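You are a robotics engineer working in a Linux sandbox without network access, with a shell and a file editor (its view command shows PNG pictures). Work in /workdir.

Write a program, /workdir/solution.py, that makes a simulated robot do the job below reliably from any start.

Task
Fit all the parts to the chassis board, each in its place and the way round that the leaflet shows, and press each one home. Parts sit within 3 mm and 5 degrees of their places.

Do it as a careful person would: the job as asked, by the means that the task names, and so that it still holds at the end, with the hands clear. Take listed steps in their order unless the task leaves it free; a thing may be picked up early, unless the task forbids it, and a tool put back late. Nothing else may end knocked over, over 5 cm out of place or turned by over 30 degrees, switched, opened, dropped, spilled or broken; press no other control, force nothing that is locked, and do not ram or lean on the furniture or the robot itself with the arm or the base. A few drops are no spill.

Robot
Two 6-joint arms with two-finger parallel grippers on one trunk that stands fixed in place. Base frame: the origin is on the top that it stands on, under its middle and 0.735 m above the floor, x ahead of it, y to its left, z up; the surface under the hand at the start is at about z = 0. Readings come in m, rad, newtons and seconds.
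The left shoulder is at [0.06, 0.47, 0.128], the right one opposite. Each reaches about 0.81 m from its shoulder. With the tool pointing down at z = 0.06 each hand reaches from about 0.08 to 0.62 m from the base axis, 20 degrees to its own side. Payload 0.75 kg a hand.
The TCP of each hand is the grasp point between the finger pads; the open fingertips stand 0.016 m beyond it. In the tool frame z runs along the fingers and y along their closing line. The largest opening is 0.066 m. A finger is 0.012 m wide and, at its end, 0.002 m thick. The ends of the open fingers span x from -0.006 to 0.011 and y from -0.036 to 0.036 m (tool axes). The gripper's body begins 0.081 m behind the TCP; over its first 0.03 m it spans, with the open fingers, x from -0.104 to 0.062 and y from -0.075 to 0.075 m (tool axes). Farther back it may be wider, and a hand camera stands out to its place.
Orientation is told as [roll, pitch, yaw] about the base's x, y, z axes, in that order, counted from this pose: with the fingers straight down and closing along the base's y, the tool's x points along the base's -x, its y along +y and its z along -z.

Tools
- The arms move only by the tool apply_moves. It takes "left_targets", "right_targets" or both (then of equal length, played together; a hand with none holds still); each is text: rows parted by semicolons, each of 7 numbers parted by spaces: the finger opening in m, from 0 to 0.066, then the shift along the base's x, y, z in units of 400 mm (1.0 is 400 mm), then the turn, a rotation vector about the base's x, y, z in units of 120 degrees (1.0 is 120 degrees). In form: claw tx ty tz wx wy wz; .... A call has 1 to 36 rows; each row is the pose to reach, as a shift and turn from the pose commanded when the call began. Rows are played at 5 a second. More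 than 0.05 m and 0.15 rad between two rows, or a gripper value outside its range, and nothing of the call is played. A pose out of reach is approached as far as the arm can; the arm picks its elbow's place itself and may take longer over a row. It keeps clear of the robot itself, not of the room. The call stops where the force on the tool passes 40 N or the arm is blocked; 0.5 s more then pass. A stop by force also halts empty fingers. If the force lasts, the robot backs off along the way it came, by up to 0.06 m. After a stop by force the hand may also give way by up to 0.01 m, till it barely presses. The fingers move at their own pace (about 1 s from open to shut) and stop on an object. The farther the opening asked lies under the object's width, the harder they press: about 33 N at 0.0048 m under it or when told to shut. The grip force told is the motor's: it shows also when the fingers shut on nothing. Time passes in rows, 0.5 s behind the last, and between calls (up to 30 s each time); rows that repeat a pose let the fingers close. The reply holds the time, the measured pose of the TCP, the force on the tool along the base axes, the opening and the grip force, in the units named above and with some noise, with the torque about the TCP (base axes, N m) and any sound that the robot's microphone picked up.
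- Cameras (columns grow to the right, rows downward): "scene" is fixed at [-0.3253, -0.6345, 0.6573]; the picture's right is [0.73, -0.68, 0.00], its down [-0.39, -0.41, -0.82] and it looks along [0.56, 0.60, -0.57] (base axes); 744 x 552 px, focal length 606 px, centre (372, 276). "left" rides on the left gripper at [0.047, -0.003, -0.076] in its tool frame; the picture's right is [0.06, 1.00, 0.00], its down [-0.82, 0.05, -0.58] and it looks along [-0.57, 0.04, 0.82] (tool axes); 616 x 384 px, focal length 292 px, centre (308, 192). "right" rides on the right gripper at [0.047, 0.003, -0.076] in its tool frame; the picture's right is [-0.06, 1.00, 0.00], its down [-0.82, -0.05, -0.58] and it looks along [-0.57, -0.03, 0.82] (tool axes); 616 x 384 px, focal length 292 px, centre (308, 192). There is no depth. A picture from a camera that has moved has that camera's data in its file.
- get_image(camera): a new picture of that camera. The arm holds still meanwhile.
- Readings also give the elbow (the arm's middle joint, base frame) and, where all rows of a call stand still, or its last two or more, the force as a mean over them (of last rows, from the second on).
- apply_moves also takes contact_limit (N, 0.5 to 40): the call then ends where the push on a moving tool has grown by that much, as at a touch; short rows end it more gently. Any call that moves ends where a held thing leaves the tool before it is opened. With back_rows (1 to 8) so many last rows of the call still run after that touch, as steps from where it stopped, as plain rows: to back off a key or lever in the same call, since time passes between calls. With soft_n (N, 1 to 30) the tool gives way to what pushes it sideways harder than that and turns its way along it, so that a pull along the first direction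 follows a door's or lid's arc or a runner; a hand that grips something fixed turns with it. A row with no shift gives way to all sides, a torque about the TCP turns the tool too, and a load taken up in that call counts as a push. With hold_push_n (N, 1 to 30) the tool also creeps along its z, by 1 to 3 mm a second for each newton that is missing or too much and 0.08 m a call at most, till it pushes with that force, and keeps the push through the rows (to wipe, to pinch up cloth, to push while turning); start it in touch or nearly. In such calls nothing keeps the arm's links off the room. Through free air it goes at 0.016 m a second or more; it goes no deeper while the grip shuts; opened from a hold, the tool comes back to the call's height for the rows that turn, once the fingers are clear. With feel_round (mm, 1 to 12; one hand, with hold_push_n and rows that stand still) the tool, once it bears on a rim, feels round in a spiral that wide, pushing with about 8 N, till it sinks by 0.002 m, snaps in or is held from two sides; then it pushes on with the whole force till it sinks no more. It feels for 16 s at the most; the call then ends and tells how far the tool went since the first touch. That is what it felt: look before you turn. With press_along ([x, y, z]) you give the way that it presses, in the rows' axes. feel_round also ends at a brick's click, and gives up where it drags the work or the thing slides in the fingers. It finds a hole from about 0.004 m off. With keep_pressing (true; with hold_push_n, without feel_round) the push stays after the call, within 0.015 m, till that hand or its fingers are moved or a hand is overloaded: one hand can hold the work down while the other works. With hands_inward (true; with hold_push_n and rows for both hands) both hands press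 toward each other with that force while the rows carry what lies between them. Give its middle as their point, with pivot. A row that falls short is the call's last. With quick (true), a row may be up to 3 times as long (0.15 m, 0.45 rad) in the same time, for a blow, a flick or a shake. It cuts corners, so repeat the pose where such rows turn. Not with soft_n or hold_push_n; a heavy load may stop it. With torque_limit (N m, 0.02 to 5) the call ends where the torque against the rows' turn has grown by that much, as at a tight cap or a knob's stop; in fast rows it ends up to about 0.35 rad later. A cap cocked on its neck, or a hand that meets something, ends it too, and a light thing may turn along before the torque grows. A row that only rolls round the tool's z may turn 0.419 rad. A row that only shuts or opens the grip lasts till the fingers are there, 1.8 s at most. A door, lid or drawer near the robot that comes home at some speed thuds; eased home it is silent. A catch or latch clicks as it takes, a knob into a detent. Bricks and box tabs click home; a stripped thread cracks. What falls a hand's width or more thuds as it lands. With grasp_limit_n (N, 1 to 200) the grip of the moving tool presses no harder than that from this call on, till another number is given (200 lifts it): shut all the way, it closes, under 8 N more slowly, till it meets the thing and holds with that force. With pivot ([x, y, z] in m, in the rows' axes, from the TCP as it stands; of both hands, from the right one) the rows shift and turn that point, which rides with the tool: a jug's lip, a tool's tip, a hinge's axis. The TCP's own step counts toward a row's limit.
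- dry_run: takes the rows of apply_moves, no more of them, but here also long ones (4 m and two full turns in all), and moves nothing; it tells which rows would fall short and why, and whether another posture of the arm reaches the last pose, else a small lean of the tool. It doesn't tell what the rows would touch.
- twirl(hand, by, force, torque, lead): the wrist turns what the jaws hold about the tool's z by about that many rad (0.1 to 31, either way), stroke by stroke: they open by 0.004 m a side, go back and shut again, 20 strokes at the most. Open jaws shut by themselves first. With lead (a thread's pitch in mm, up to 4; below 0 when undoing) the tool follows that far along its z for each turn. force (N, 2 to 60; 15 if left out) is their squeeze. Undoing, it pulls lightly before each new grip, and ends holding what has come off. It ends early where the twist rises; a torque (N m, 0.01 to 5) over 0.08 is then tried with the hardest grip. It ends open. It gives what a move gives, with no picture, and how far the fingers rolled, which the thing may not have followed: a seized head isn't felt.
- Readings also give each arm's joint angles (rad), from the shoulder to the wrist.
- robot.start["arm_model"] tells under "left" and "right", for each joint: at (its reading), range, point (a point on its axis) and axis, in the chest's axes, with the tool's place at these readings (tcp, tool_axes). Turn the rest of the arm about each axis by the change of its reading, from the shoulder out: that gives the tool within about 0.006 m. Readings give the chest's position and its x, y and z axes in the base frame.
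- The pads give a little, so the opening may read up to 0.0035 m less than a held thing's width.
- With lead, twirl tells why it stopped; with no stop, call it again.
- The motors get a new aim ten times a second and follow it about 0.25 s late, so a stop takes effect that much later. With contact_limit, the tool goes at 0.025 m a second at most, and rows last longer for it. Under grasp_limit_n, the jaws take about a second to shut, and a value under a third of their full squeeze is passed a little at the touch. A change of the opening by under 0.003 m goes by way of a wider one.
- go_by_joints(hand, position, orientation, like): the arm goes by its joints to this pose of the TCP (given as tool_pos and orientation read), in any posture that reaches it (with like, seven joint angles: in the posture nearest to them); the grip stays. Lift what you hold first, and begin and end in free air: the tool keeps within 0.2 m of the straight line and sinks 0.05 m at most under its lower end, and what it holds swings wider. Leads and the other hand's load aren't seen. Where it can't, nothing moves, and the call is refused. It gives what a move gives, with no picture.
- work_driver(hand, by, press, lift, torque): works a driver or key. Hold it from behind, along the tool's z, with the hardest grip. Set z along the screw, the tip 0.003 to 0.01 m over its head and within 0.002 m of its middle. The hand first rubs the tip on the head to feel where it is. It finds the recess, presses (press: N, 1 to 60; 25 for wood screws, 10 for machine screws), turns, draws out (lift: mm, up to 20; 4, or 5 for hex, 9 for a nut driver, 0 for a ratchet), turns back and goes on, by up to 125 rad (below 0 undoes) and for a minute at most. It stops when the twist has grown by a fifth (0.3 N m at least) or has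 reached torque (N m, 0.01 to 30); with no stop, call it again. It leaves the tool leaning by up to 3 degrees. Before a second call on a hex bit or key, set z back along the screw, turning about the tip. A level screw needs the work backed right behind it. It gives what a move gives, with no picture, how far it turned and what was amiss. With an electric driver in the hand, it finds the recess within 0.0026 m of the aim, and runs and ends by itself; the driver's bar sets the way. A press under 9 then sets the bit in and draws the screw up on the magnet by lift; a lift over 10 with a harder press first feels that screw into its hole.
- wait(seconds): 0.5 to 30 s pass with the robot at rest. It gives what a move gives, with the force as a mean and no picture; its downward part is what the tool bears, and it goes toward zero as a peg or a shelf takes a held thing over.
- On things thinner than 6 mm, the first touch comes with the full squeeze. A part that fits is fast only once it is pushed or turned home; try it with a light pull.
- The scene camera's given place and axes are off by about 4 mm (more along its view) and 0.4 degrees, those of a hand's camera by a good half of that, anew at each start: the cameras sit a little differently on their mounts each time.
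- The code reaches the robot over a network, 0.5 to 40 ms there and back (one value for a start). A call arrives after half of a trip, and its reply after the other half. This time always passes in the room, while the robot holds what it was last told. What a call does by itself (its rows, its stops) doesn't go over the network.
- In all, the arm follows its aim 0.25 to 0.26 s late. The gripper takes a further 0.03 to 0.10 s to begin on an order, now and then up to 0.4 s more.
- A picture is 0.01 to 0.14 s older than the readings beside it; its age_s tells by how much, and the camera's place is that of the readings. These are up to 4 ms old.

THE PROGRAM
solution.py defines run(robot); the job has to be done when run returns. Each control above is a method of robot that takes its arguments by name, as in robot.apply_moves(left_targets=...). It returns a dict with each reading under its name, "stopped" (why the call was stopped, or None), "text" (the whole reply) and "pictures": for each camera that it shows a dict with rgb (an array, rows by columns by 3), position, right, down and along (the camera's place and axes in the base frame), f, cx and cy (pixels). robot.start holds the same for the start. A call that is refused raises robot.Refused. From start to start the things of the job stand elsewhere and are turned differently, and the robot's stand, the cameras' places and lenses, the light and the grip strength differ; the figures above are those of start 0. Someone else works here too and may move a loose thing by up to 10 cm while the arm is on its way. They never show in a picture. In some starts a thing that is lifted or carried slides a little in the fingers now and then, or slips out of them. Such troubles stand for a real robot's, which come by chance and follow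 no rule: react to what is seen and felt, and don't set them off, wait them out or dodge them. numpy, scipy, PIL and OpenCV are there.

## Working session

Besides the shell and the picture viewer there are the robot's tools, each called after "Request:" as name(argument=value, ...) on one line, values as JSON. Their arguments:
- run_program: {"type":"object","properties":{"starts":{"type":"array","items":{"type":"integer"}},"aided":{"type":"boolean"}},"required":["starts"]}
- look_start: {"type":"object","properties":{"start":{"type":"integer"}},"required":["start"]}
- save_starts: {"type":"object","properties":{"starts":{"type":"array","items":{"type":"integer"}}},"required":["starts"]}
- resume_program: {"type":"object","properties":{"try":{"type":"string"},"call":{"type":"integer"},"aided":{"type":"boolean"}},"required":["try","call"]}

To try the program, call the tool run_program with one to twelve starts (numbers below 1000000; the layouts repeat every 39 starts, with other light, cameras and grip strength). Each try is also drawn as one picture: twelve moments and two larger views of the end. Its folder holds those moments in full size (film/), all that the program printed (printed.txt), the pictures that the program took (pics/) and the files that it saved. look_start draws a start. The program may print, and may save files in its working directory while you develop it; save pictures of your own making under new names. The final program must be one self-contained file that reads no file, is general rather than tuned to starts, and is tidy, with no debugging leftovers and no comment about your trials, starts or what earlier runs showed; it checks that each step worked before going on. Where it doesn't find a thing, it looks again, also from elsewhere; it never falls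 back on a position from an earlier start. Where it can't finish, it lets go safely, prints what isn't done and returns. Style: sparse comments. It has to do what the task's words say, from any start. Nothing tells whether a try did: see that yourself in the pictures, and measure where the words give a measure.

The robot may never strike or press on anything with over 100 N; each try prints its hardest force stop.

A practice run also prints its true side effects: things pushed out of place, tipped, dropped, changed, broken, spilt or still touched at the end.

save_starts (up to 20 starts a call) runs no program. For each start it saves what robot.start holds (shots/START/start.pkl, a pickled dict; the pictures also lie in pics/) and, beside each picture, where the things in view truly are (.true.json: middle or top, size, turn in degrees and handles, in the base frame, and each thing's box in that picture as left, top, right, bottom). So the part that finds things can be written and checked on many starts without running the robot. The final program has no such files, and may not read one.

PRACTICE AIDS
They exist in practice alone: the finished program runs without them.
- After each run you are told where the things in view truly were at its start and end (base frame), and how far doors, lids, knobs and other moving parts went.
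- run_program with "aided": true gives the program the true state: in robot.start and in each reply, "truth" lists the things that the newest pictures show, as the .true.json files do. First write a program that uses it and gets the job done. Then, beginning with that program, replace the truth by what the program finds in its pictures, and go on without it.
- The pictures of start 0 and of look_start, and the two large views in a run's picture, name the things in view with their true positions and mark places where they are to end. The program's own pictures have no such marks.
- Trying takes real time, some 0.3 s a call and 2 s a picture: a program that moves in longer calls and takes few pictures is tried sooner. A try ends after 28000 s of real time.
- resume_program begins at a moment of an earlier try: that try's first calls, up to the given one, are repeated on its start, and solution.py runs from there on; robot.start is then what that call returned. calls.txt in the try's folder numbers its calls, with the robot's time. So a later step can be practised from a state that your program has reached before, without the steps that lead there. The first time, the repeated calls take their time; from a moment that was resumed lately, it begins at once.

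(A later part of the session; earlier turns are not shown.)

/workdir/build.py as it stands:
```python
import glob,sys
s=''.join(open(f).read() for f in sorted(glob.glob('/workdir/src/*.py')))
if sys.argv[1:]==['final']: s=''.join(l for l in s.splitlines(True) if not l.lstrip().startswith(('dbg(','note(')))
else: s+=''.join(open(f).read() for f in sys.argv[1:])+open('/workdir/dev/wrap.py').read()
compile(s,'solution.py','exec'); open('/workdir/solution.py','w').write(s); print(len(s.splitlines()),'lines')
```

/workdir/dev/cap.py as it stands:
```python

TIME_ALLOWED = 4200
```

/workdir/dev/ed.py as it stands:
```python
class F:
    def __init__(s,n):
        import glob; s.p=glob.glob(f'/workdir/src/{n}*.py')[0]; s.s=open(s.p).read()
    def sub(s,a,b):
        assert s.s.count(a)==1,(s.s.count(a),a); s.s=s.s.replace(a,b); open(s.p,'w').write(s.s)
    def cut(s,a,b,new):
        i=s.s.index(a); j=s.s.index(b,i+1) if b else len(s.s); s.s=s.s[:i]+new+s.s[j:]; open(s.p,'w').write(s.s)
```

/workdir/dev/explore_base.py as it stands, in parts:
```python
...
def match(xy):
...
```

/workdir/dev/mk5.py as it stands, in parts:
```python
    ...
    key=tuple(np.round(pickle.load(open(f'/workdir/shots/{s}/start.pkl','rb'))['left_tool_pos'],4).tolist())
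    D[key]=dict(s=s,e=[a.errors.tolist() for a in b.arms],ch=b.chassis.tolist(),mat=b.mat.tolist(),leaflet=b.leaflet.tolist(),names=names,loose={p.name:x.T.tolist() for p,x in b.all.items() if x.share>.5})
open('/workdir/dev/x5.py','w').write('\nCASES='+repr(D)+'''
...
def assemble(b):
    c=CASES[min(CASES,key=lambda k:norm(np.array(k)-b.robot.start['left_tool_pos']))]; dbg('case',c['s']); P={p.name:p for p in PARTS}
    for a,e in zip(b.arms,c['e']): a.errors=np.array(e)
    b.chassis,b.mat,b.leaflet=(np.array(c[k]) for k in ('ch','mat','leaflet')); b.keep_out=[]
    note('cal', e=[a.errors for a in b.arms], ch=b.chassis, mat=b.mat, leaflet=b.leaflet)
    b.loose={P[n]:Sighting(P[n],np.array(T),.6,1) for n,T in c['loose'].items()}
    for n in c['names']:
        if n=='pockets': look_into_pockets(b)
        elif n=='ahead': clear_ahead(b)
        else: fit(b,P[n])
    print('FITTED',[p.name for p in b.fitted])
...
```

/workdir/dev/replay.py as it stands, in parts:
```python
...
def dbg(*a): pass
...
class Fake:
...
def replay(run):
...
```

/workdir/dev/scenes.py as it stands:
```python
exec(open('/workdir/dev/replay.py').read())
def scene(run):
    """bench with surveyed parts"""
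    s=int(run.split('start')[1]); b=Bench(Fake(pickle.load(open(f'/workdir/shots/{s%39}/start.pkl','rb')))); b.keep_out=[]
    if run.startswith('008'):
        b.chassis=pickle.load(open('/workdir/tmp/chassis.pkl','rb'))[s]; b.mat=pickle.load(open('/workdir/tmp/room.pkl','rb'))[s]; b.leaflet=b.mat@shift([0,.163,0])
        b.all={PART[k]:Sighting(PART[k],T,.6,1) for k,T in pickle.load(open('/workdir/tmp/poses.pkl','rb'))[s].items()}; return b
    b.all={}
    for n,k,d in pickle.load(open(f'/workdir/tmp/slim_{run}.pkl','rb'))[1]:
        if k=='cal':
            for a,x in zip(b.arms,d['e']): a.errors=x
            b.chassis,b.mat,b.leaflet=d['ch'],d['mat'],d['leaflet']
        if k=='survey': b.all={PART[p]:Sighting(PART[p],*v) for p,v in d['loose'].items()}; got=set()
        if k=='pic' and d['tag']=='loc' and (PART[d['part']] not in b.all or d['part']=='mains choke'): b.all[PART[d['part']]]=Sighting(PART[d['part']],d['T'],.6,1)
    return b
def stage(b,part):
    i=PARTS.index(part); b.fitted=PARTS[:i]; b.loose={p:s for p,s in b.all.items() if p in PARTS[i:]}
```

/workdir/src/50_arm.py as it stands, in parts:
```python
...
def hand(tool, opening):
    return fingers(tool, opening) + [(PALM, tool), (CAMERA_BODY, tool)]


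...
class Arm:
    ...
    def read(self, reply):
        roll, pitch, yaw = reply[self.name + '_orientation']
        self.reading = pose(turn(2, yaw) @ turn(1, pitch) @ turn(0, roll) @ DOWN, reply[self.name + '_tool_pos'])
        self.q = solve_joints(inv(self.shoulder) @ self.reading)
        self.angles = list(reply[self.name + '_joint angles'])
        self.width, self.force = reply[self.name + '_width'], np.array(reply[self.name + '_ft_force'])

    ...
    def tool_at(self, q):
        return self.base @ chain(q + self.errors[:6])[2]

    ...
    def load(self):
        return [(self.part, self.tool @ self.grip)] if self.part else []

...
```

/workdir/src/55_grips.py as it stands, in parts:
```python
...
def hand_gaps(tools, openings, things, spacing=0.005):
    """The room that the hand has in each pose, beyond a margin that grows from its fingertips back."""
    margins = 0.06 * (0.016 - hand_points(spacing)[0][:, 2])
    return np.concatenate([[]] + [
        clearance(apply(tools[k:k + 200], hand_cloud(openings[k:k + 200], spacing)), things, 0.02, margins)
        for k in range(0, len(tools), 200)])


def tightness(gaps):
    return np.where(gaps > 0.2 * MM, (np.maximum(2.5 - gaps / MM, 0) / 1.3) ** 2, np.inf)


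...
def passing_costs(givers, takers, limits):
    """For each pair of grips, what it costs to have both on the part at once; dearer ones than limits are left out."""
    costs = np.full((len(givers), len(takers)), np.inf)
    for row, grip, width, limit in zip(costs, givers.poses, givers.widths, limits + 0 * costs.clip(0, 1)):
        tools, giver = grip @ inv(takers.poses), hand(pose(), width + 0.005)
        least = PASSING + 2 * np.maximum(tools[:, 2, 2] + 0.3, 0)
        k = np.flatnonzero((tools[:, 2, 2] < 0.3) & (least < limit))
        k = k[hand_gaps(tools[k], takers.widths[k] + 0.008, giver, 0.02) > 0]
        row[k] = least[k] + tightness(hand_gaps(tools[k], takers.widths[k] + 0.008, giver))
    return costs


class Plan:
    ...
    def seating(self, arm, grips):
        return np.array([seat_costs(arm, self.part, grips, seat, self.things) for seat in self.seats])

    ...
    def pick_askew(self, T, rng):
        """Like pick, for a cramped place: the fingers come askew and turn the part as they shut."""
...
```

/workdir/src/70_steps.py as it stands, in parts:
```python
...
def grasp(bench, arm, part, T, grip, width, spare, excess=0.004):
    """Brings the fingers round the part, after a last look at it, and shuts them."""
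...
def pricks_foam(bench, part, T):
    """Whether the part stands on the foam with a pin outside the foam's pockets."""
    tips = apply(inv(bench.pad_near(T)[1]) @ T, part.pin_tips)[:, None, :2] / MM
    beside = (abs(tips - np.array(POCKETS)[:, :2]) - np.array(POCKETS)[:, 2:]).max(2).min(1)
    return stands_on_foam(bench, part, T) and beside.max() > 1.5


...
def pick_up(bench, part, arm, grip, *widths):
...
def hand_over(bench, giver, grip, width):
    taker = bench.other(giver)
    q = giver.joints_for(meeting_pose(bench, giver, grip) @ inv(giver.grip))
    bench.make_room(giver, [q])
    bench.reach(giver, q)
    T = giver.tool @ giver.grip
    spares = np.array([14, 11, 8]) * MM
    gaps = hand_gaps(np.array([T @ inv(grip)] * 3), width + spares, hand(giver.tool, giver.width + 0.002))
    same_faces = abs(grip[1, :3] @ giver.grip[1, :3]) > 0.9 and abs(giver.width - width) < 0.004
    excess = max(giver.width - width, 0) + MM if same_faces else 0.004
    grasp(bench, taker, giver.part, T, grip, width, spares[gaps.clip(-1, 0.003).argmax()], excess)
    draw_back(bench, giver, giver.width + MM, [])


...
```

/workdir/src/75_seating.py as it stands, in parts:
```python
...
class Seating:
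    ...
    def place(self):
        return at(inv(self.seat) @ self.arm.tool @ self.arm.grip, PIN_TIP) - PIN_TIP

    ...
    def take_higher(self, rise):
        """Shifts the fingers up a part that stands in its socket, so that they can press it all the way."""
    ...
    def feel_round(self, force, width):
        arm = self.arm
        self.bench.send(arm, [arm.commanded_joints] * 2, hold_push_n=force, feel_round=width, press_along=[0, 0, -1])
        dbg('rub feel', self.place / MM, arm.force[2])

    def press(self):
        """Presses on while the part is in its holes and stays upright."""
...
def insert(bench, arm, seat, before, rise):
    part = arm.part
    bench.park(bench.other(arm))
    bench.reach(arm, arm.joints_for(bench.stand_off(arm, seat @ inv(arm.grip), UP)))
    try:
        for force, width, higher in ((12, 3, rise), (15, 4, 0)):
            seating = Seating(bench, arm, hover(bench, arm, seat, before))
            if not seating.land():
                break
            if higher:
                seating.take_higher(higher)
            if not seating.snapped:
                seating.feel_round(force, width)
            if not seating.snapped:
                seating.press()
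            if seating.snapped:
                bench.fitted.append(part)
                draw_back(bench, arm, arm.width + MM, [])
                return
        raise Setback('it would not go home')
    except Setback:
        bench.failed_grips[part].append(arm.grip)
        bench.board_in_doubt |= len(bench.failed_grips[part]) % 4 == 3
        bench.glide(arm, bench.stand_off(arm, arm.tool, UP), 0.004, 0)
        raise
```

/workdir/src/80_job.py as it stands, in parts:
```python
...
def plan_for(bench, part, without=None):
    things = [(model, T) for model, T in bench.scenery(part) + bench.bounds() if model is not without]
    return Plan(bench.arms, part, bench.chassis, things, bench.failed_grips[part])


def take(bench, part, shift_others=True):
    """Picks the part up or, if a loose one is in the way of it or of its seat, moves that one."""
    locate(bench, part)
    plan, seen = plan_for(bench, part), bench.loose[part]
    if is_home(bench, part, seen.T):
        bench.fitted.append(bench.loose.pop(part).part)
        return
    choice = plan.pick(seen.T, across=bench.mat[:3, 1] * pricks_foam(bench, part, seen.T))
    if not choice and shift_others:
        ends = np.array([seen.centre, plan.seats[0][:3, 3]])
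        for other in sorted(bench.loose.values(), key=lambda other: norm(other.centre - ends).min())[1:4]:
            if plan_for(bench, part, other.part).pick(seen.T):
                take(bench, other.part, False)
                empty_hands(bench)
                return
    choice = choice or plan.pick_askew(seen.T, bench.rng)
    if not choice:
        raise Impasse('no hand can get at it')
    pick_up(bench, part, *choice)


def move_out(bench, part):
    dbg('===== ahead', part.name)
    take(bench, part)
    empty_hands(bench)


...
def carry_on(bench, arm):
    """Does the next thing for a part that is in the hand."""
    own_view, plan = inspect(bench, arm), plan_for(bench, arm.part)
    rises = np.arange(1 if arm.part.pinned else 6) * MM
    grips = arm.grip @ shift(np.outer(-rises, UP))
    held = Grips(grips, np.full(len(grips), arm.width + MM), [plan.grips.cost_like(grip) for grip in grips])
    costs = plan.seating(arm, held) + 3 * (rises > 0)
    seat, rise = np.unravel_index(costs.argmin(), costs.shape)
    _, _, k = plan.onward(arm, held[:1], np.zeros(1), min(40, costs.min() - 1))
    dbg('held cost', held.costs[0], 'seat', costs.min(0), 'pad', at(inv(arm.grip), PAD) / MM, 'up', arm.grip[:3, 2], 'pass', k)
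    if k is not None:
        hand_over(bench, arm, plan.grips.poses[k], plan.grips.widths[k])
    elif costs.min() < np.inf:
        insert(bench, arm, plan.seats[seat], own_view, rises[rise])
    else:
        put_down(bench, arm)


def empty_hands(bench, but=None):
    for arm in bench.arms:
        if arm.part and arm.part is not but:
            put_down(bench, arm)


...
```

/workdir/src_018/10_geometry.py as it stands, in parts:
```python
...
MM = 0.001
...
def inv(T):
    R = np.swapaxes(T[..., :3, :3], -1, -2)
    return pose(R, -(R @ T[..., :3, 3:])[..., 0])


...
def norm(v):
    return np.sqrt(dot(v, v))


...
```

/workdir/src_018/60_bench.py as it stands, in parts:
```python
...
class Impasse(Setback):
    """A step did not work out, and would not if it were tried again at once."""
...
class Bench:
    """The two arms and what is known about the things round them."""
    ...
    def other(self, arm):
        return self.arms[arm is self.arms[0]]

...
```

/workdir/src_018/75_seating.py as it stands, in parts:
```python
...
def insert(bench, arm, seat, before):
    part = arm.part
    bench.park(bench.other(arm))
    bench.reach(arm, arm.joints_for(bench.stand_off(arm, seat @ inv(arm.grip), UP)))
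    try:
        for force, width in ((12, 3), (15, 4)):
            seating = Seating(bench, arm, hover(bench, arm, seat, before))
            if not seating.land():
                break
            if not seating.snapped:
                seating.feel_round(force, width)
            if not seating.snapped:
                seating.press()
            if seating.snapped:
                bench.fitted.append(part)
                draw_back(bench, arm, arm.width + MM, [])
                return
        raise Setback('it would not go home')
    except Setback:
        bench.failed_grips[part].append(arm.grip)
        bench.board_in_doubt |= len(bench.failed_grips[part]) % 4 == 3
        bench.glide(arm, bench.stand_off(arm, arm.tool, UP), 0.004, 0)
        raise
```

```bash
cd /workdir
python3 dev/slim.py 022_start{64,73,75,41,52,53,55}; cat > dev/t37.py <<'EOF'
exec(open('/workdir/dev/replay.py').read())
import re
rows=[]
for f in sorted(glob.glob('tmp/slim_018*')+glob.glob('tmp/slim_02*')):
    run=f[9:-4]; out,notes=pickle.load(open(f,'rb')); b=Bench(Fake(pickle.load(open('shots/0/start.pkl','rb')))); O={o['n']:o for o in out}
    W={int(m[1]):(float(m[2]),float(m[3])) for l in open(f'runs/{run}/dbg.txt') if (m:=re.match(r'\[(\d+)\] width (\S+) for (\S+)',l))}
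    last=None
    for n,k,d in notes:
        if k=='cal':
            for a,x in zip(b.arms,d['e']): a.errors=x
        if k=='inspect': last=(n,d)
        if k=='pic' and d['tag']=='loc': last=None
        if k=='pic' and d['tag']=='pre' and last and n-last[0]<12:
            m=min([x for x in W if x>n],default=1e9)
            if m-n>15 or O[m].get('op')!=0: continue
            o=O[m]; a=b.arms[o['arm']=='right']; gw=[x['width'] for x in out if x.get('arm')==b.other(a).name and x['n']<n][-1]
            G=d['T']@inv(last[1]['T']); T=a.tool_at(O[m-1]['q'])
            g=[hand_gaps(T[None],np.array([W[m][1]*MM+s]),hand(G,gw+t))[0]/MM for s,t in ((0,0),(.008,.006))]
            rows.append((round(g[0],1),round(g[1],1),run,n,d['part'],round(W[m][0]-W[m][1],1),round(abs(G[:3,1]@T[:3,1]),2)))
rows.sort(); print(len(rows))
for r in rows:
    if r[0]<1.6 or r[5]>1: print(*r)
print(np.percentile([r[0] for r in rows],[10,25,50,75]))
EOF
python3 dev/t37.py
```

```text
201
-1.9 1.1 018_start73 1641 thermistor -0.9 0.0
-1.8 0.9 018_start64 1244 mains choke -1.1 0.0
-1.4 1.6 018_start70 1192 relay -1.3 0.0
-1.3 0.7 018_start76 1032 brown capacitor -1.5 0.25
-1.2 2.1 018_start75 1267 relay -1.1 0.0
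-1.1 1.7 018_start53 882 brown capacitor -1.7 0.01
-1.0 1.1 018_start41 622 silver heat sink -1.3 0.01
-1.0 2.1 018_start53 1261 short chip 0.1 0.01
-0.9 1.5 018_start70 1075 mains choke -1.1 0.0
-0.9 1.9 018_start76 709 gold heat sink -1.1 0.01
-0.9 2.0 018_start69 1166 thermistor -1.0 0.03
-0.7 2.1 022_start53 32 brown capacitor -1.5 0.02
-0.7 2.3 018_start55 1252 thermistor -1.3 0.0
-0.6 2.2 018_start52 967 brown capacitor -1.7 0.02
-0.6 2.9 022_start52 198 short chip -0.1 0.01
-0.4 2.1 018_start73 593 silver heat sink -1.2 0.0
-0.3 2.0 018_start53 531 silver heat sink -1.0 0.01
-0.3 2.1 018_start75 1124 mains choke -1.8 0.0
-0.3 2.8 018_start52 758 gold heat sink -1.0 0.02
-0.2 2.5 018_start55 1192 relay -1.2 0.01
-0.2 2.7 018_start71 1371 thermistor -0.1 0.01
-0.2 2.8 018_start69 566 yellow transformer -0.8 0.0
-0.0 1.4 018_start71 1313 relay -1.2 0.01
0.1 2.5 018_start73 1496 relay -1.0 0.01
0.1 2.9 018_start71 958 brown capacitor -1.9 0.1
0.2 1.9 018_start64 944 blue capacitor -1.3 0.0
0.2 2.6 018_start55 746 tuner -1.2 0.01
0.2 2.8 018_start76 1702 thermistor -0.8 0.01
0.2 3.1 018_start52 1285 thermistor -1.0 0.01
0.2 3.3 018_start41 1541 long chip -0.2 0.02
0.2 4.2 022_start41 49 brown capacitor -1.4 0.0
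0.3 2.6 018_start64 791 gold heat sink -1.2 0.01
0.3 2.7 018_start71 936 brown capacitor -0.4 0.35
0.3 3.0 018_start76 591 silver heat sink -1.2 0.01
0.3 3.1 018_start71 740 gold heat sink -1.4 0.01
0.4 2.2 018_start69 889 delay line -1.0 0.0
0.4 2.7 018_start75 1332 thermistor -1.1 0.0
0.5 3.5 018_start52 878 blue capacitor -1.3 0.0
0.5 4.3 018_start73 970 brown capacitor -1.4 0.0
0.6 3.5 018_start69 1228 short chip 1.0 0.0
0.7 4.1 018_start75 1187 fuse carrier 0.0 0.0
0.8 2.5 018_start70 1252 thermistor -1.0 0.01
0.8 2.6 018_start71 844 blue capacitor -1.3 0.11
0.8 3.9 018_start53 1201 thermistor -1.0 0.0
0.9 2.5 018_start55 519 silver heat sink -1.4 0.03
0.9 3.1 018_start52 1344 short chip -1.0 0.06
0.9 3.8 018_start53 1040 mains choke -1.6 0.0
1.0 2.4 018_start55 829 blue capacitor -1.3 0.01
1.0 4.3 018_start53 599 yellow transformer -0.8 0.01
1.0 4.4 018_start69 1102 relay -1.0 0.02
1.2 2.2 018_start73 873 blue capacitor -1.3 0.49
1.2 3.8 018_start69 630 gold heat sink -1.0 0.0
1.2 4.5 018_start73 1389 fuse carrier -1.2 0.01
1.2 4.9 018_start73 1517 relay -1.0 0.01
1.3 1.3 022_start52 219 short chip -0.1 1.0
1.3 3.3 018_start76 1365 mains choke -1.8 0.0
1.3 3.7 018_start71 612 silver heat sink -1.2 0.0
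1.4 1.1 018_start55 890 brown capacitor -2.0 0.95
1.4 2.6 018_start75 896 brown capacitor -1.9 0.24
1.5 3.5 018_start41 1520 long chip -1.3 0.05
1.5 3.5 018_start43 689 gold heat sink -1.4 0.0
1.5 3.8 018_start64 1351 relay -1.2 0.01
1.9 2.1 022_start73 62 short chip 4.1 1.0
2.0 1.9 022_start73 41 short chip 3.9 1.0
2.3 2.3 018_start64 732 gold heat sink 2.8 1.0
2.4 3.3 018_start76 824 blue capacitor 2.2 0.54
2.6 2.6 022_start52 48 brown capacitor 1.9 1.0
5.3 6.8 022_start52 177 short chip 2.4 0.0
5.6 7.0 018_start73 1413 fuse carrier 4.1 0.01
6.8 7.0 018_start64 1759 short chip 2.7 0.01
6.8 7.0 018_start64 1962 short chip 2.7 0.0
7.0 7.0 018_start64 1477 short chip 2.7 0.01
7.0 7.0 018_start64 1521 short chip 2.7 0.01
7.0 7.0 018_start64 1565 short chip 2.9 0.01
7.0 7.0 018_start64 1612 short chip 2.9 0.02
7.0 7.0 018_start64 1656 short chip 2.7 0.02
7.0 7.0 018_start64 1700 short chip 2.7 0.0
7.0 7.0 018_start64 1803 short chip 2.7 0.01
7.0 7.0 018_start64 1852 short chip 2.7 0.02
7.0 7.0 018_start64 1913 short chip 2.7 0.01
7.0 7.0 018_start64 2012 short chip 2.9 0.0
7.0 7.0 018_start64 2057 short chip 2.7 0.01
7.0 7.0 018_start70 463 flyback transformer 1.1 0.0
7.0 7.0 018_start73 1724 short chip 3.0 0.0
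7.0 7.0 018_start75 1390 short chip 2.8 0.0
[-0.2  1.2  3.1  7. ]
```

```bash
cd /workdir; cat > /tmp/e.py <<'EOF'
exec(open('dev/ed.py').read())
F('55').sub('''        row[k] = least[k] + tightness(hand_gaps(tools[k], takers.widths[k] + 0.008, giver))
''','''        side_by_side = tools[k, 1, 1] ** 2
        row[k] = least[k] + tightness(hand_gaps(tools[k], takers.widths[k] + 0.008, giver) - 0.002 * side_by_side)
''')
f=F('75')
f.sub('''        for force, width, higher in ((12, 3, rise), (15, 4, 0)):''','''        for force, width in ((12, 3), (15, 4)):''')
f.sub('''            if higher:
                seating.take_higher(higher)
            if not seating.snapped:
                seating.feel_round(force, width)
''','''            if not seating.snapped:
                seating.feel_round(force, width)
            if not seating.snapped and rise and seating.place[2] < 0.0035:
                seating.take_higher(rise)
                rise = 0
''')
F('80').sub("np.arange(1 if arm.part.pinned else 6)","np.arange(1 if arm.part.pinned else 5)")
EOF
python3 /tmp/e.py; sed -i "s/x.share>.5/x.share>.3 and (s,p.name)!=(69,'long chip')/; s/if n=='pockets': look_into_pockets(b)/if n=='pockets': look_into_pocket(b,CHIPS[0])/" dev/mk5.py; python3 dev/mk5.py 330 "018_start64:short chip" "018_start73:choke,short chip" "018_start75:delay" "018_start69:pockets,long chip" "018_start52:short chip,long chip" "018_start53:short chip" "018_start55:short chip,long chip" && python3 build.py dev/x5.py
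```

```text
2417 lines
```

Request:
run_program(starts=[73,75,69,52,55], aided=true)

```text
start 73: the program ran to its end; ended at 350 s after 145 calls; force stops 0; side effects: none; picture: runs/023_start73/film.png
truly, at the start (base frame, m): chassis board middle [0.355, -0.07, 0.027], turned -90.0 degrees; green module card middle [0.462, 0.21, 0.043], turned -90.0 degrees; red module card middle [0.38, -0.28, 0.043], turned -90.0 degrees; blue module card middle [0.298, 0.28, 0.043], turned -90.0 degrees; yellow module card middle [0.462, -0.28, 0.043], turned -90.0 degrees; flyback transformer middle [0.47, 0.39, 0.017], turned 17.0 degrees; yellow transformer middle [0.555, -0.443, 0.014], turned 69.0 degrees; gold heat sink middle [0.548, 0.203, 0.009], turned 14.0 degrees; tuner can middle [0.577, 0.288, 0.008], turned 65.0 degrees; large blue capacitor middle [0.183, -0.186, 0.012], turned -88.0 degrees; small brown capacitor middle [0.233, 0.092, 0.021], turned 116.0 degrees; delay line middle [0.24, 0.367, 0.005], turned -175.0 degrees; long chip middle [0.448, -0.48, 0.014], turned 152.0 degrees; mains choke middle [0.186, -0.491, 0.012], turned 34.0 degrees; fuse carrier middle [0.243, 0.146, 0.017], turned 26.0 degrees; blue relay middle [0.207, -0.415, 0.01], turned -116.0 degrees
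truly, at the end (base frame, m): chassis board middle [0.355, -0.07, 0.027], turned -90.0 degrees; green module card middle [0.462, 0.21, 0.043], turned -90.0 degrees; red module card middle [0.38, -0.28, 0.043], turned -90.0 degrees; blue module card middle [0.298, 0.28, 0.043], turned -90.0 degrees; yellow module card middle [0.462, -0.28, 0.043], turned -90.0 degrees; flyback transformer middle [0.47, 0.39, 0.017], turned 17.0 degrees; silver heat sink middle [0.233, -0.316, 0.02], turned -39.0 degrees; yellow transformer middle [0.555, -0.443, 0.014], turned 69.0 degrees; gold heat sink middle [0.548, 0.203, 0.009], turned 14.0 degrees; tuner can middle [0.577, 0.288, 0.008], turned 65.0 degrees; large blue capacitor middle [0.183, -0.186, 0.012], turned -88.0 degrees; small brown capacitor middle [0.233, 0.092, 0.021], turned 116.0 degrees; delay line middle [0.24, 0.367, 0.005], turned -175.0 degrees; long chip middle [0.448, -0.48, 0.014], turned 152.0 degrees; mains choke middle [0.281, 0.034, 0.046], turned 90.0 degrees; fuse carrier middle [0.243, 0.146, 0.017], turned 26.0 degrees
mains choke: it is no longer where it was
The job takes too long.
Not fitted: green card, red card, blue card, yellow card, flyback transformer, silver heat sink, yellow transformer, gold heat sink, tuner, blue capacitor, brown capacitor, delay line, long chip, fuse carrier, relay, thermistor, short chip
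real 417 in calls 349, calls 145 pics 43 sim 350

start 75: the program ran to its end; ended at 32 s after 10 calls; force stops 0; side effects: none; picture: runs/023_start75/film.png
truly, at the start (base frame, m): chassis board middle [0.305, 0.08, 0.027], turned -90.0 degrees; green module card middle [0.412, 0.36, 0.043], turned -90.0 degrees; red module card middle [0.33, -0.13, 0.043], turned -90.0 degrees; blue module card middle [0.248, 0.43, 0.043], turned -90.0 degrees; yellow module card middle [0.412, -0.13, 0.043], turned -90.0 degrees; flyback transformer middle [0.146, 0.318, 0.022], turned 77.0 degrees; silver heat sink middle [0.478, -0.216, 0.015], turned -90.0 degrees; yellow transformer middle [0.52, -0.291, 0.017], turned -25.0 degrees; gold heat sink middle [0.248, 0.29, 0.04], turned -90.0 degrees; tuner can middle [0.355, 0.514, 0.023], turned -156.0 degrees; large blue capacitor middle [0.33, -0.2, 0.039], turned -90.0 degrees; small brown capacitor middle [0.508, 0.396, 0.01], turned 135.0 degrees; long chip middle [0.148, -0.267, 0.008], turned 93.0 degrees; mains choke middle [0.488, -0.27, 0.008], turned -159.0 degrees; fuse carrier middle [0.467, 0.331, 0.022], turned -11.0 degrees; blue relay middle [0.239, -0.342, 0.01], turned -31.0 degrees
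truly, at the end (base frame, m): chassis board middle [0.305, 0.08, 0.027], turned -90.0 degrees; green module card middle [0.412, 0.36, 0.043], turned -90.0 degrees; red module card middle [0.33, -0.13, 0.043], turned -90.0 degrees; blue module card middle [0.248, 0.43, 0.043], turned -90.0 degrees; yellow module card middle [0.412, -0.13, 0.043], turned -90.0 degrees; flyback transformer middle [0.146, 0.318, 0.022], turned 77.0 degrees; silver heat sink middle [0.478, -0.216, 0.015], turned -90.0 degrees; yellow transformer middle [0.52, -0.291, 0.017], turned -25.0 degrees; gold heat sink middle [0.248, 0.29, 0.04], turned -90.0 degrees; tuner can middle [0.355, 0.514, 0.023], turned -156.0 degrees; large blue capacitor middle [0.33, -0.2, 0.039], turned -90.0 degrees; small brown capacitor middle [0.508, 0.396, 0.01], turned 135.0 degrees; delay line middle [0.187, 0.423, 0.016], turned -58.0 degrees; long chip middle [0.148, -0.267, 0.008], turned 93.0 degrees; mains choke middle [0.488, -0.27, 0.008], turned -159.0 degrees; fuse carrier middle [0.467, 0.331, 0.022], turned -11.0 degrees
delay line: no hand can get at it
FITTED []
Not fitted: green card, red card, blue card, yellow card, flyback transformer, silver heat sink, yellow transformer, gold heat sink, tuner, blue capacitor, brown capacitor, delay line, long chip, mains choke, fuse carrier, relay, thermistor, short chip
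real 33 in calls 26, calls 10 pics 3 sim 32

start 69: the program ran to its end; ended at 97 s after 49 calls; force stops 0; side effects: none; picture: runs/023_start69/film.png
truly, at the start (base frame, m): chassis board middle [0.355, 0.03, 0.027], turned -90.0 degrees; green module card middle [0.462, 0.31, 0.043], turned -90.0 degrees; red module card middle [0.38, -0.18, 0.043], turned -90.0 degrees; blue module card middle [0.298, 0.38, 0.043], turned -90.0 degrees; yellow module card middle [0.462, -0.18, 0.043], turned -90.0 degrees; flyback transformer middle [0.466, 0.452, 0.022], turned 13.0 degrees; silver heat sink middle [0.491, -0.064, 0.02], turned -171.0 degrees; yellow transformer middle [0.342, -0.394, 0.017], turned -61.0 degrees; gold heat sink middle [0.539, 0.316, 0.01], turned 73.0 degrees; tuner can middle [0.285, 0.466, 0.023], turned -99.0 degrees; large blue capacitor middle [0.192, -0.218, 0.022], turned -138.0 degrees; small brown capacitor middle [0.349, 0.444, 0.014], turned 172.0 degrees; delay line middle [0.57, 0.278, 0.005], turned -176.0 degrees; long chip middle [0.298, -0.18, 0.025], turned -90.0 degrees; mains choke middle [0.187, -0.331, 0.008], turned -87.0 degrees; fuse carrier middle [0.54, 0.387, 0.011], turned -54.0 degrees
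truly, at the end (base frame, m): chassis board middle [0.355, 0.03, 0.027], turned -90.0 degrees; red module card middle [0.38, -0.18, 0.043], turned -90.0 degrees; blue module card middle [0.298, 0.38, 0.043], turned -90.0 degrees; yellow module card middle [0.462, -0.18, 0.043], turned -90.0 degrees; flyback transformer middle [0.466, 0.452, 0.022], turned 13.0 degrees; silver heat sink middle [0.491, -0.064, 0.02], turned -171.0 degrees; yellow transformer middle [0.342, -0.394, 0.017], turned -61.0 degrees; gold heat sink middle [0.539, 0.316, 0.01], turned 73.0 degrees; tuner can middle [0.285, 0.466, 0.023], turned -99.0 degrees; large blue capacitor middle [0.192, -0.218, 0.022], turned -138.0 degrees; small brown capacitor middle [0.349, 0.444, 0.014], turned 172.0 degrees; delay line middle [0.57, 0.278, 0.005], turned -176.0 degrees; long chip middle [0.325, -0.022, 0.045], turned -90.0 degrees; mains choke middle [0.187, -0.331, 0.008], turned -87.0 degrees; fuse carrier middle [0.54, 0.387, 0.011], turned -54.0 degrees; blue relay middle [0.409, -0.405, 0.013], turned 51.0 degrees
FITTED ['long chip']
Not fitted: green card, red card, blue card, yellow card, flyback transformer, silver heat sink, yellow transformer, gold heat sink, tuner, blue capacitor, brown capacitor, delay line, mains choke, fuse carrier, relay, thermistor, short chip
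real 122 in calls 112, calls 49 pics 13 sim 97

start 52: the program ran to its end; ended at 357 s after 166 calls; force stops 0; side effects: none; picture: runs/023_start52/film.png
truly, at the start (base frame, m): chassis board middle [0.305, -0.07, 0.027], turned -90.0 degrees; green module card middle [0.412, 0.21, 0.043], turned -90.0 degrees; red module card middle [0.33, -0.28, 0.043], turned -90.0 degrees; blue module card middle [0.248, 0.28, 0.043], turned -90.0 degrees; yellow module card middle [0.412, -0.28, 0.043], turned -90.0 degrees; flyback transformer middle [0.444, 0.344, 0.021], turned 133.0 degrees; silver heat sink middle [0.41, -0.493, 0.009], turned -68.0 degrees; yellow transformer middle [0.457, -0.508, 0.017], turned 30.0 degrees; tuner can middle [0.466, 0.08, 0.019], turned 1.0 degrees; large blue capacitor middle [0.181, -0.266, 0.023], turned 89.0 degrees; small brown capacitor middle [0.19, 0.184, 0.021], turned -169.0 degrees; delay line middle [0.206, 0.37, 0.005], turned 135.0 degrees; long chip middle [0.51, -0.321, 0.007], turned -5.0 degrees; mains choke middle [0.448, -0.143, 0.019], turned 162.0 degrees; fuse carrier middle [0.446, 0.0, 0.022], turned 75.0 degrees; blue relay middle [0.46, -0.408, 0.023], turned -93.0 degrees
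truly, at the end (base frame, m): chassis board middle [0.305, -0.07, 0.027], turned -90.0 degrees; green module card middle [0.412, 0.21, 0.043], turned -90.0 degrees; red module card middle [0.33, -0.28, 0.043], turned -90.0 degrees; blue module card middle [0.248, 0.28, 0.043], turned -90.0 degrees; yellow module card middle [0.412, -0.28, 0.043], turned -90.0 degrees; flyback transformer middle [0.444, 0.344, 0.021], turned 133.0 degrees; silver heat sink middle [0.41, -0.493, 0.009], turned -68.0 degrees; yellow transformer middle [0.457, -0.508, 0.017], turned 30.0 degrees; gold heat sink middle [0.488, 0.371, 0.014], turned 122.0 degrees; tuner can middle [0.466, 0.08, 0.019], turned 1.0 degrees; large blue capacitor middle [0.181, -0.266, 0.023], turned 89.0 degrees; small brown capacitor middle [0.19, 0.184, 0.021], turned -169.0 degrees; delay line middle [0.206, 0.37, 0.005], turned 135.0 degrees; long chip middle [0.294, -0.362, 0.03], turned 169.0 degrees; mains choke middle [0.448, -0.143, 0.019], turned 162.0 degrees; fuse carrier middle [0.446, 0.0, 0.022], turned 75.0 degrees
short chip: it would not go home
short chip: it slipped out of the fingers
The job takes too long.
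Not fitted: green card, red card, blue card, yellow card, flyback transformer, silver heat sink, yellow transformer, gold heat sink, tuner, blue capacitor, brown capacitor, delay line, long chip, mains choke, fuse carrier, relay, thermistor
real 422 in calls 396, calls 166 pics 41 sim 357

start 55: the program ran to its end; ended at 220 s after 109 calls; force stops 0; side effects: none; picture: runs/023_start55/film.png
truly, at the start (base frame, m): chassis board middle [0.355, 0.03, 0.027], turned -90.0 degrees; green module card middle [0.462, 0.31, 0.043], turned -90.0 degrees; red module card middle [0.38, -0.18, 0.043], turned -90.0 degrees; blue module card middle [0.298, 0.38, 0.043], turned -90.0 degrees; yellow module card middle [0.462, -0.18, 0.043], turned -90.0 degrees; flyback transformer middle [0.57, 0.3, 0.021], turned 156.0 degrees; silver heat sink middle [0.22, -0.077, 0.02], turned 71.0 degrees; yellow transformer middle [0.472, -0.411, 0.019], turned -87.0 degrees; gold heat sink middle [0.245, 0.29, 0.022], turned -38.0 degrees; tuner can middle [0.491, 0.172, 0.036], turned 12.0 degrees; large blue capacitor middle [0.188, -0.359, 0.012], turned -90.0 degrees; small brown capacitor middle [0.231, 0.369, 0.021], turned 180.0 degrees; delay line middle [0.389, 0.414, 0.034], turned 50.0 degrees; long chip middle [0.204, -0.234, 0.008], turned -88.0 degrees; mains choke middle [0.478, -0.088, 0.022], turned 41.0 degrees; fuse carrier middle [0.337, 0.475, 0.011], turned 8.0 degrees
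truly, at the end (base frame, m): chassis board middle [0.355, 0.03, 0.027], turned -90.0 degrees; green module card middle [0.462, 0.31, 0.043], turned -90.0 degrees; red module card middle [0.38, -0.18, 0.043], turned -90.0 degrees; blue module card middle [0.298, 0.38, 0.043], turned -90.0 degrees; yellow module card middle [0.462, -0.18, 0.043], turned -90.0 degrees; flyback transformer middle [0.57, 0.3, 0.021], turned 156.0 degrees; silver heat sink middle [0.22, -0.077, 0.02], turned 71.0 degrees; yellow transformer middle [0.472, -0.411, 0.019], turned -87.0 degrees; gold heat sink middle [0.245, 0.29, 0.022], turned -38.0 degrees; tuner can middle [0.491, 0.172, 0.036], turned 12.0 degrees; large blue capacitor middle [0.188, -0.359, 0.012], turned -90.0 degrees; small brown capacitor middle [0.231, 0.369, 0.021], turned 180.0 degrees; delay line middle [0.389, 0.414, 0.034], turned 50.0 degrees; long chip middle [0.325, -0.023, 0.044], turned -91.0 degrees; mains choke middle [0.477, -0.092, 0.021], turned 38.0 degrees; fuse carrier middle [0.337, 0.475, 0.011], turned 8.0 degrees
FITTED ['short chip', 'long chip']
Not fitted: green card, red card, blue card, yellow card, flyback transformer, silver heat sink, yellow transformer, gold heat sink, tuner, blue capacitor, brown capacitor, delay line, mains choke, fuse carrier, relay, thermistor
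real 277 in calls 261, calls 109 pics 26 sim 220
```

```bash
cd /workdir; cat > dev/d.sh <<'EOF'
#!/bin/bash
# d.sh RUN [from to]
awk -v a=${2:-0} -v b=${3:-99999} '{n=substr($1,2)+0} /^\[/ && n>=a && n<=b' runs/$1/dbg.txt | grep -v "] settled [0-9]\|meeting\|it sank\|sight\|examine\|slides\|scan" | sed 's/squint.*//; s/np.float64//g; s/  */ /g; s/\[ /[/g' | cut -c1-140
EOF
chmod +x dev/d.sh; for s in 75 73 52; do echo == $s; dev/d.sh 023_start$s 0 140; done; grep "higher\|peck\|rub\|press" runs/023_start55/dbg.txt | cut -c1-80
```

```text
== 75
[0] case 75
[0] ===== delay line
[9] LOCATED delay line [188.65 425.99 16.02] moved [-0.11 -0.06 -0.2 ] up [-0.84 -0.54 0.01] share 0.85 lead 1.52
[9] pick None 40 pad None spare None
[9] pick None 40 pad None spare None
[9] pick None 40 pad None spare None
[9] pick None 40 pad None spare None
[9] askew 0 inf [0.15 -0.13 -0.76] 46.97 34.0 [-0.45 -0.52 -0.72]
[9] SETBACK no hand can get at it
== 73
[0] case 73
[0] ===== mains choke
[5] no route right [-0.08 -0.14 0.69 -0.01 1.6 0.38] [-1.37 -0.2 0.89 0.48 1.63 0.97]
[11] LOCATED mains choke [190.38 -493.07 14.39] moved [-0.54 -0.29 -0.61] up [-0.82 -0.58 -0.01] share 0.65 lead 6.03
[11] pick None 40 pad None spare None
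[11] pick None 40 pad None spare None
[11] pick None 40 pad None spare None
[11] pick None 40 pad None spare None
[11] askew 1 9.36 [-0.09 -0.14 0.63] 30.34 26.8 [-0.3 0.22 -0.93]
[14] pre [0.04 -0.26 -0.01] 0.15 share -0.52 11.71
[15] SETBACK it is no longer where it was
[15] ===== mains choke
[22] LOCATED mains choke [168.69 -493.23 13.78] moved [-21.68 -0.16 -0.6 ] up [-0.14 -0.98 -0.16] share -0.1 lead 0.32
[33] no route right [-0.08 -0.16 0.75 -0.31 1.54 -0.47] [-1.45 -0.36 0.82 0.28 1.47 -2.15]
[33] no route right [-0.08 -0.16 0.75 -0.31 1.54 -0.47] [-1.52 0.09 0.63 0.4 1.74 0.39]
[33] no route right [-0.08 -0.16 0.75 -0.31 1.54 -0.47] [-1.52 -0.48 0.91 0.43 1.41 2.57]
[33] no route right [-0.08 -0.16 0.75 -0.31 1.54 -0.47] [-1.3 -0.18 0.7 0.37 1.53 2.07]
[34] no route right [0.43 -0.34 0.45 0.02 1.48 -0.47] [-1.51 -0.27 0.8 0.32 1.6 -0.65]
[34] no route right [0.43 -0.34 0.45 0.02 1.48 -0.47] [-1.46 -0.16 0.75 0.35 1.63 -0.11]
[34] no route right [0.43 -0.34 0.45 0.02 1.48 -0.47] [-1.43 -0.12 0.69 0.43 1.6 1.63]
[40] no route right [0.25 -0.08 0.74 -0.22 1.69 0.11] [-1.42 -0.02 0.74 0.32 1.73 0.28]
[40] no route right [0.25 -0.08 0.74 -0.22 1.69 0.11] [-1.38 -0.16 0.78 0.32 1.7 0.44]
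[40] no route right [0.25 -0.08 0.74 -0.22 1.69 0.11] [-1.43 -0.19 0.8 0.34 1.7 0.52]
[44] no route right [-0.47 -0.18 0.77 -0.22 1.65 -0.3 ] [-1.55 -0.39 0.8 0.1 1.53 -2.04]
[44] no route right [-0.47 -0.18 0.77 -0.22 1.65 -0.3 ] [-1.43 -0.3 0.74 0.11 1.51 -2.77]
[44] no route right [-0.47 -0.18 0.77 -0.22 1.65 -0.3 ] [-1.58 0.05 0.62 0.18 1.76 0.12]
[44] no route right [-0.47 -0.18 0.77 -0.22 1.65 -0.3 ] [-1.56 -0.1 0.72 0.18 1.67 0.1 ]
[45] no route right [0.43 -0.33 0.44 0.02 1.48 -0.3 ] [-1.38 -0.23 0.71 0.05 1.56 -2.22]
[45] no route right [0.43 -0.33 0.44 0.02 1.48 -0.3 ] [-1.35 -0.24 0.71 0.06 1.54 -2.49]
[45] no route right [0.43 -0.33 0.44 0.02 1.48 -0.3 ] [-1.49 -0.16 0.73 0.11 1.65 -0.55]
[45] no route right [0.43 -0.33 0.44 0.02 1.48 -0.3 ] [-1.48 -0.55 0.86 0.09 1.47 -2.44]
[52] LOCATED mains choke [183.41 -559.13 13.89] moved [0.05 -0.15 -0.44] up [-0.8 -0.59 0.01] share 0.61 lead 5.25
[52] pick None 40 pad None spare None
[52] pick None 40 pad None spare None
[52] pick None 40 pad None spare None
[52] pick None 40 pad None spare None
[52] askew 1 5.1 [0.01 -0.09 0.01] 28.37 26.8 [-0.21 0.28 -0.94]
[55] pre [0.08 0.09 0.46] 0.64 share 0.81 11.65
[57] width 27.4 for 26.8
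[68] inspect right [0.46 -0.08 0.17] [-1.63 179.73 0.68] share 0.53 lead 4.68 
[68] held cost 34.68 seat [inf] pad [7.91 0.03 7.83] up [0.01 -1. 0. ] pass 34
[73] pre [-0.09 -1.58 0.25] 0.36 share 0.49 12.63
[75] width 14.1 for 15.9934025
[88] inspect left [0.94 0.77 0.4 ] [-0.17 2.9 0.12] share 0.55 lead 5.93 
[88] held cost 0.77 seat [1.71] pad [0.16 -0.04 13.23] up [-0.31 0. -0.95] pass None
[93] hover slid 0.39 seat [-0.46 -0.16 -0.55 -0.93 -0.76 0.4 ] 0.84 3166.25
[95] peck [1.65 0.19 5.95] 8.0
[97] rub feel [1.29 0.72 0.22] 1.2
[99] ===== short chip
[108] LOCATED short chip [209.94 259.77 15.25] moved [0.25 -0.87 -0.1 ] up [-0.52 0.1 0.85] share 0.61 lead 0.99
[108] pick left 10.97 pad [14.26 0. 5.4 ] spare 14.0
[112] pre [-0. -0.67 -0.22] 0.78 share 0.78 10.9
[115] width 14.1 for 14.0
[127] inspect left [0.56 -0.18 -0.43] [-0.99 1.85 -1.06] share 0.6 lead 0.9 
[127] held cost 0.56 seat [inf inf inf inf inf] pad [13.64 0.12 6.3 ] up [0.85 -0.03 -0.53] pass 457
[132] pre [-1.37 -1.44 0.92] 0.44 share 0.9 9.28
[134] width 13.9 for 14.0
== 52
[0] case 52
[0] ===== short chip
[10] LOCATED short chip [186.75 156.18 20.04] moved [-0.14 -0.09 0.19] up [0.01 -0.01 1. ] share 0.62 lead 1.34
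[10] pick right 11.59 pad [0. 2.1 6.47] spare 14.0
[14] pre [0.07 -0.27 -1.19] 0.11 share 0.5 16.63
[19] width 35.0 for 36.0
[32] inspect right [1.04 -2.03 -0.81] [0.08 6.24 -0.75] share 0.46 lead 0.99 
[32] held cost 1.19 seat [inf inf inf inf 10.56] pad [-0.54 1.97 3.94] up [-0.59 0. -0.81] pass None
[37] hover slid 0.8 seat [0.52 -0.54 -1.14 -1.02 6.65 -0.95] 0.94 3174.76
[40] peck [0.02 0.73 5.59] 5.7
[41] reply {'the right tool went since the first touch': [0.0, -0.0007, 0.0003]}
[41] rub feel [0.3 1.05 5.6 ] 5.7
[43] press 8 [0.21 1.1 5.51] 18.9
[44] press 13 [0.14 1.05 5.51] 25.5
[45] press 17 [0.19 1.15 5.52] 30.8
[48] hover slid 1.15 seat [0.28 -0.09 0.15 -1.21 2.29 -0.4 ] 0.93 3446.56
[51] peck [-0.05 0.44 4.61] 3.3
[52] reply {'the right tool went since the first touch': [-0.0004, 0.0009, -0.0001]}
[52] rub feel [-0.33 0.26 4.12] 6.2
[54] press 8 [-0.32 0.48 4.03] 17.8
[55] press 13 [-0.41 0.41 3.93] 24.6
[56] press 17 [-0.45 0.46 3.94] 30.0
[58] SETBACK it would not go home
[70] inspect right [0.08 -0.01 0.27] [0.61 0. 0.54] share 0.46 lead 0.7 
[70] held cost 2.38 seat [inf inf inf inf 11.9] pad [-0.56 1.87 4.21] up [-0.59 0.01 -0.81] pass 93
[76] pre [-2.4 -0.39 0.71] 0.4 share 0.45 8.27
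[80] width 15.8 for 14.0
[81] reply {'heard': 'thud'}
[82] reply {'stopped': 'stopped in row 11 (right hand): the arm was blocked (hand on the other arm); the commanded pose is now the measured 
[85] SETBACK it slipped out of the fingers
[85] ===== short chip
[94] pocket short chip ((0.10291997463443381), array([0.35, 1.44, -0.27]), np.False_)
[119] LOCATED short chip [307.54 -61.72 46.28] moved [0.11 -0.49 0.5 ] up [0.05 0.08 1. ] share 0.62 lead 1.0
[119] pick right 3.32 pad [2. -0. 7.1] spare 14.0
[123] pre [-0.34 -0.3 -1.18] 0.24 share 0.84 10.84
[126] width 13.9 for 14.0
[137] inspect right [0.29 1.02 -1. ] [-4.55 0.32 -0.24] share 0.43 lead 0.78 
[137] held cost 0.37 seat [2.85 4.1 4.14 4.63 4.81] pad [1.25 -0.71 7.07] up [-0.01 -0.07 -1. ] pass None
[40] peck [0.49 0.08 5.19] 4.7
[42] rub feel [ 0.38 -0.24  0.96] 2.4
[103] peck [0.62 0.06 5.06] 4.6
[105] rub feel [0.84 0.08 0.23] 0.4
```

```bash
cd /workdir; python3 dev/slim.py 023_start52; sed -i "s/glob.glob('tmp\/slim_018\*')+glob.glob('tmp\/slim_02\*')/glob.glob('tmp\/slim_'+sys.argv[1]+'*')/" dev/t37.py; python3 dev/t37.py 023; cat > /tmp/e.py <<'EOF'
exec(open('dev/ed.py').read())
f=F('75')
f.sub('''            if not seating.snapped and rise and seating.place[2] < 0.0035:
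                seating.take_higher(rise)
                rise = 0
            if not seating.snapped:
                seating.press()
''','''            if not seating.snapped:
                seating.press()
            if not seating.snapped and rise and seating.place[2] < 0.004:
                seating.take_higher(rise)
                seating.press()
                rise = 0
''')
f=F('80')
f.sub("np.arange(1 if arm.part.pinned else 5)","np.arange(1 if arm.part.pinned else 4)")
f.cut('''    choice = plan.pick(seen.T, across''','''

def move_out''','''    ends = np.array([seen.centre, plan.seats[0][:3, 3]])
    neighbours = sorted(bench.loose.values(), key=lambda other: norm(other.centre - ends).min())[1:4]
    across = bench.mat[:3, 1] * pricks_foam(bench, part, seen.T)
    for pick in (lambda plan: plan.pick(seen.T, across), lambda plan: plan.pick_askew(seen.T, bench.rng)):
        if choice := pick(plan):
            pick_up(bench, part, *choice)
            return
        for other in neighbours * shift_others:
            if pick(plan_for(bench, part, other.part)):
                take(bench, other.part, False)
                empty_hands(bench)
                return
    raise Impasse('no hand can get at it')
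''')
f=F('70')
f.sub('''    spares = np.array([14, 11, 8]) * MM
    gaps = hand_gaps(np.array([T @ inv(grip)] * 3), width + spares, hand(giver.tool, giver.width + 0.002))
    same_faces = abs(grip[1, :3] @ giver.grip[1, :3]) > 0.9 and abs(giver.width - width) < 0.004
    excess = max(giver.width - width, 0) + MM if same_faces else 0.004
    grasp(bench, taker, giver.part, T, grip, width, spares[gaps.clip(-1, 0.003).argmax()], excess)
''','''    spares = np.array([14, 11, 8, 0]) * MM
    gaps = hand_gaps(np.array([T @ inv(grip)] * 4), width + spares, hand(giver.tool, giver.width + 0.002))
    may_catch_fingers = gaps[-1] < 0.004
    spare = spares[gaps[:-1].clip(-1, 0.003).argmax()]
    grasp(bench, taker, giver.part, T, grip, width, spare, 0.7 * MM if may_catch_fingers else 0.004)
''')
EOF
cat dev/ed.py; python3 /tmp/e.py; sed -n 18,48p src/80_job.py
```

```text
1
-0.7 2.3 023_start52 76 short chip 1.8 0.0
[-0.7 -0.7 -0.7 -0.7]
class F:
    def __init__(s,n):
        import glob; s.p=glob.glob(f'/workdir/src/{n}*.py')[0]; s.s=open(s.p).read()
    def sub(s,a,b):
        assert s.s.count(a)==1,(s.s.count(a),a); s.s=s.s.replace(a,b); open(s.p,'w').write(s.s)
    def cut(s,a,b,new):
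        i=s.s.index(a); j=s.s.index(b,i+1) if b else len(s.s); s.s=s.s[:i]+new+s.s[j:]; open(s.p,'w').write(s.s)
    return Plan(bench.arms, part, bench.chassis, things, bench.failed_grips[part])


def take(bench, part, shift_others=True):
    """Picks the part up or, if a loose one is in the way of it or of its seat, moves that one."""
    locate(bench, part)
    plan, seen = plan_for(bench, part), bench.loose[part]
    if is_home(bench, part, seen.T):
        bench.fitted.append(bench.loose.pop(part).part)
        return
    ends = np.array([seen.centre, plan.seats[0][:3, 3]])
    neighbours = sorted(bench.loose.values(), key=lambda other: norm(other.centre - ends).min())[1:4]
    across = bench.mat[:3, 1] * pricks_foam(bench, part, seen.T)
    for pick in (lambda plan: plan.pick(seen.T, across), lambda plan: plan.pick_askew(seen.T, bench.rng)):
        if choice := pick(plan):
            pick_up(bench, part, *choice)
            return
        for other in neighbours * shift_others:
            if pick(plan_for(bench, part, other.part)):
                take(bench, other.part, False)
                empty_hands(bench)
                return
    raise Impasse('no hand can get at it')


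def move_out(bench, part):
    dbg('===== ahead', part.name)
    take(bench, part)
    empty_hands(bench)
```

```bash
cd /workdir; (python3 dev/fake.py 21 chip cap fuse therm choke 2>&1 | tail -5) & python3 dev/fake.py 14 chip cap fuse therm relay 2>&1 | tail -5; wait; python3 -m pyflakes --version 2>&1 | head -1; python3 build.py dev/cap.py; rm -rf src_024; cp -r src src_024; df -h /workdir | tail -1
```

```text
14 7 blue capa g1 81s/6; brown cap g2 99s/5; long chip g1 53s/2; fuse carr g2 97s/3; relay g1 60s/4; thermisto g2 96s/5; short chi g3 136s/5 | sim 642 pics 108
21 7 blue capa g2 99s/7; brown cap g2 95s/5; long chip g1 61s/3; mains cho g2 97s/4; fuse carr g2 92s/3; thermisto g3 148s/5; short chi g4 188s/5 | sim 792 pics 128
python3.13: No module named pyflakes
2407 lines
/dev/vda        252G   18G   64G  22% /
```

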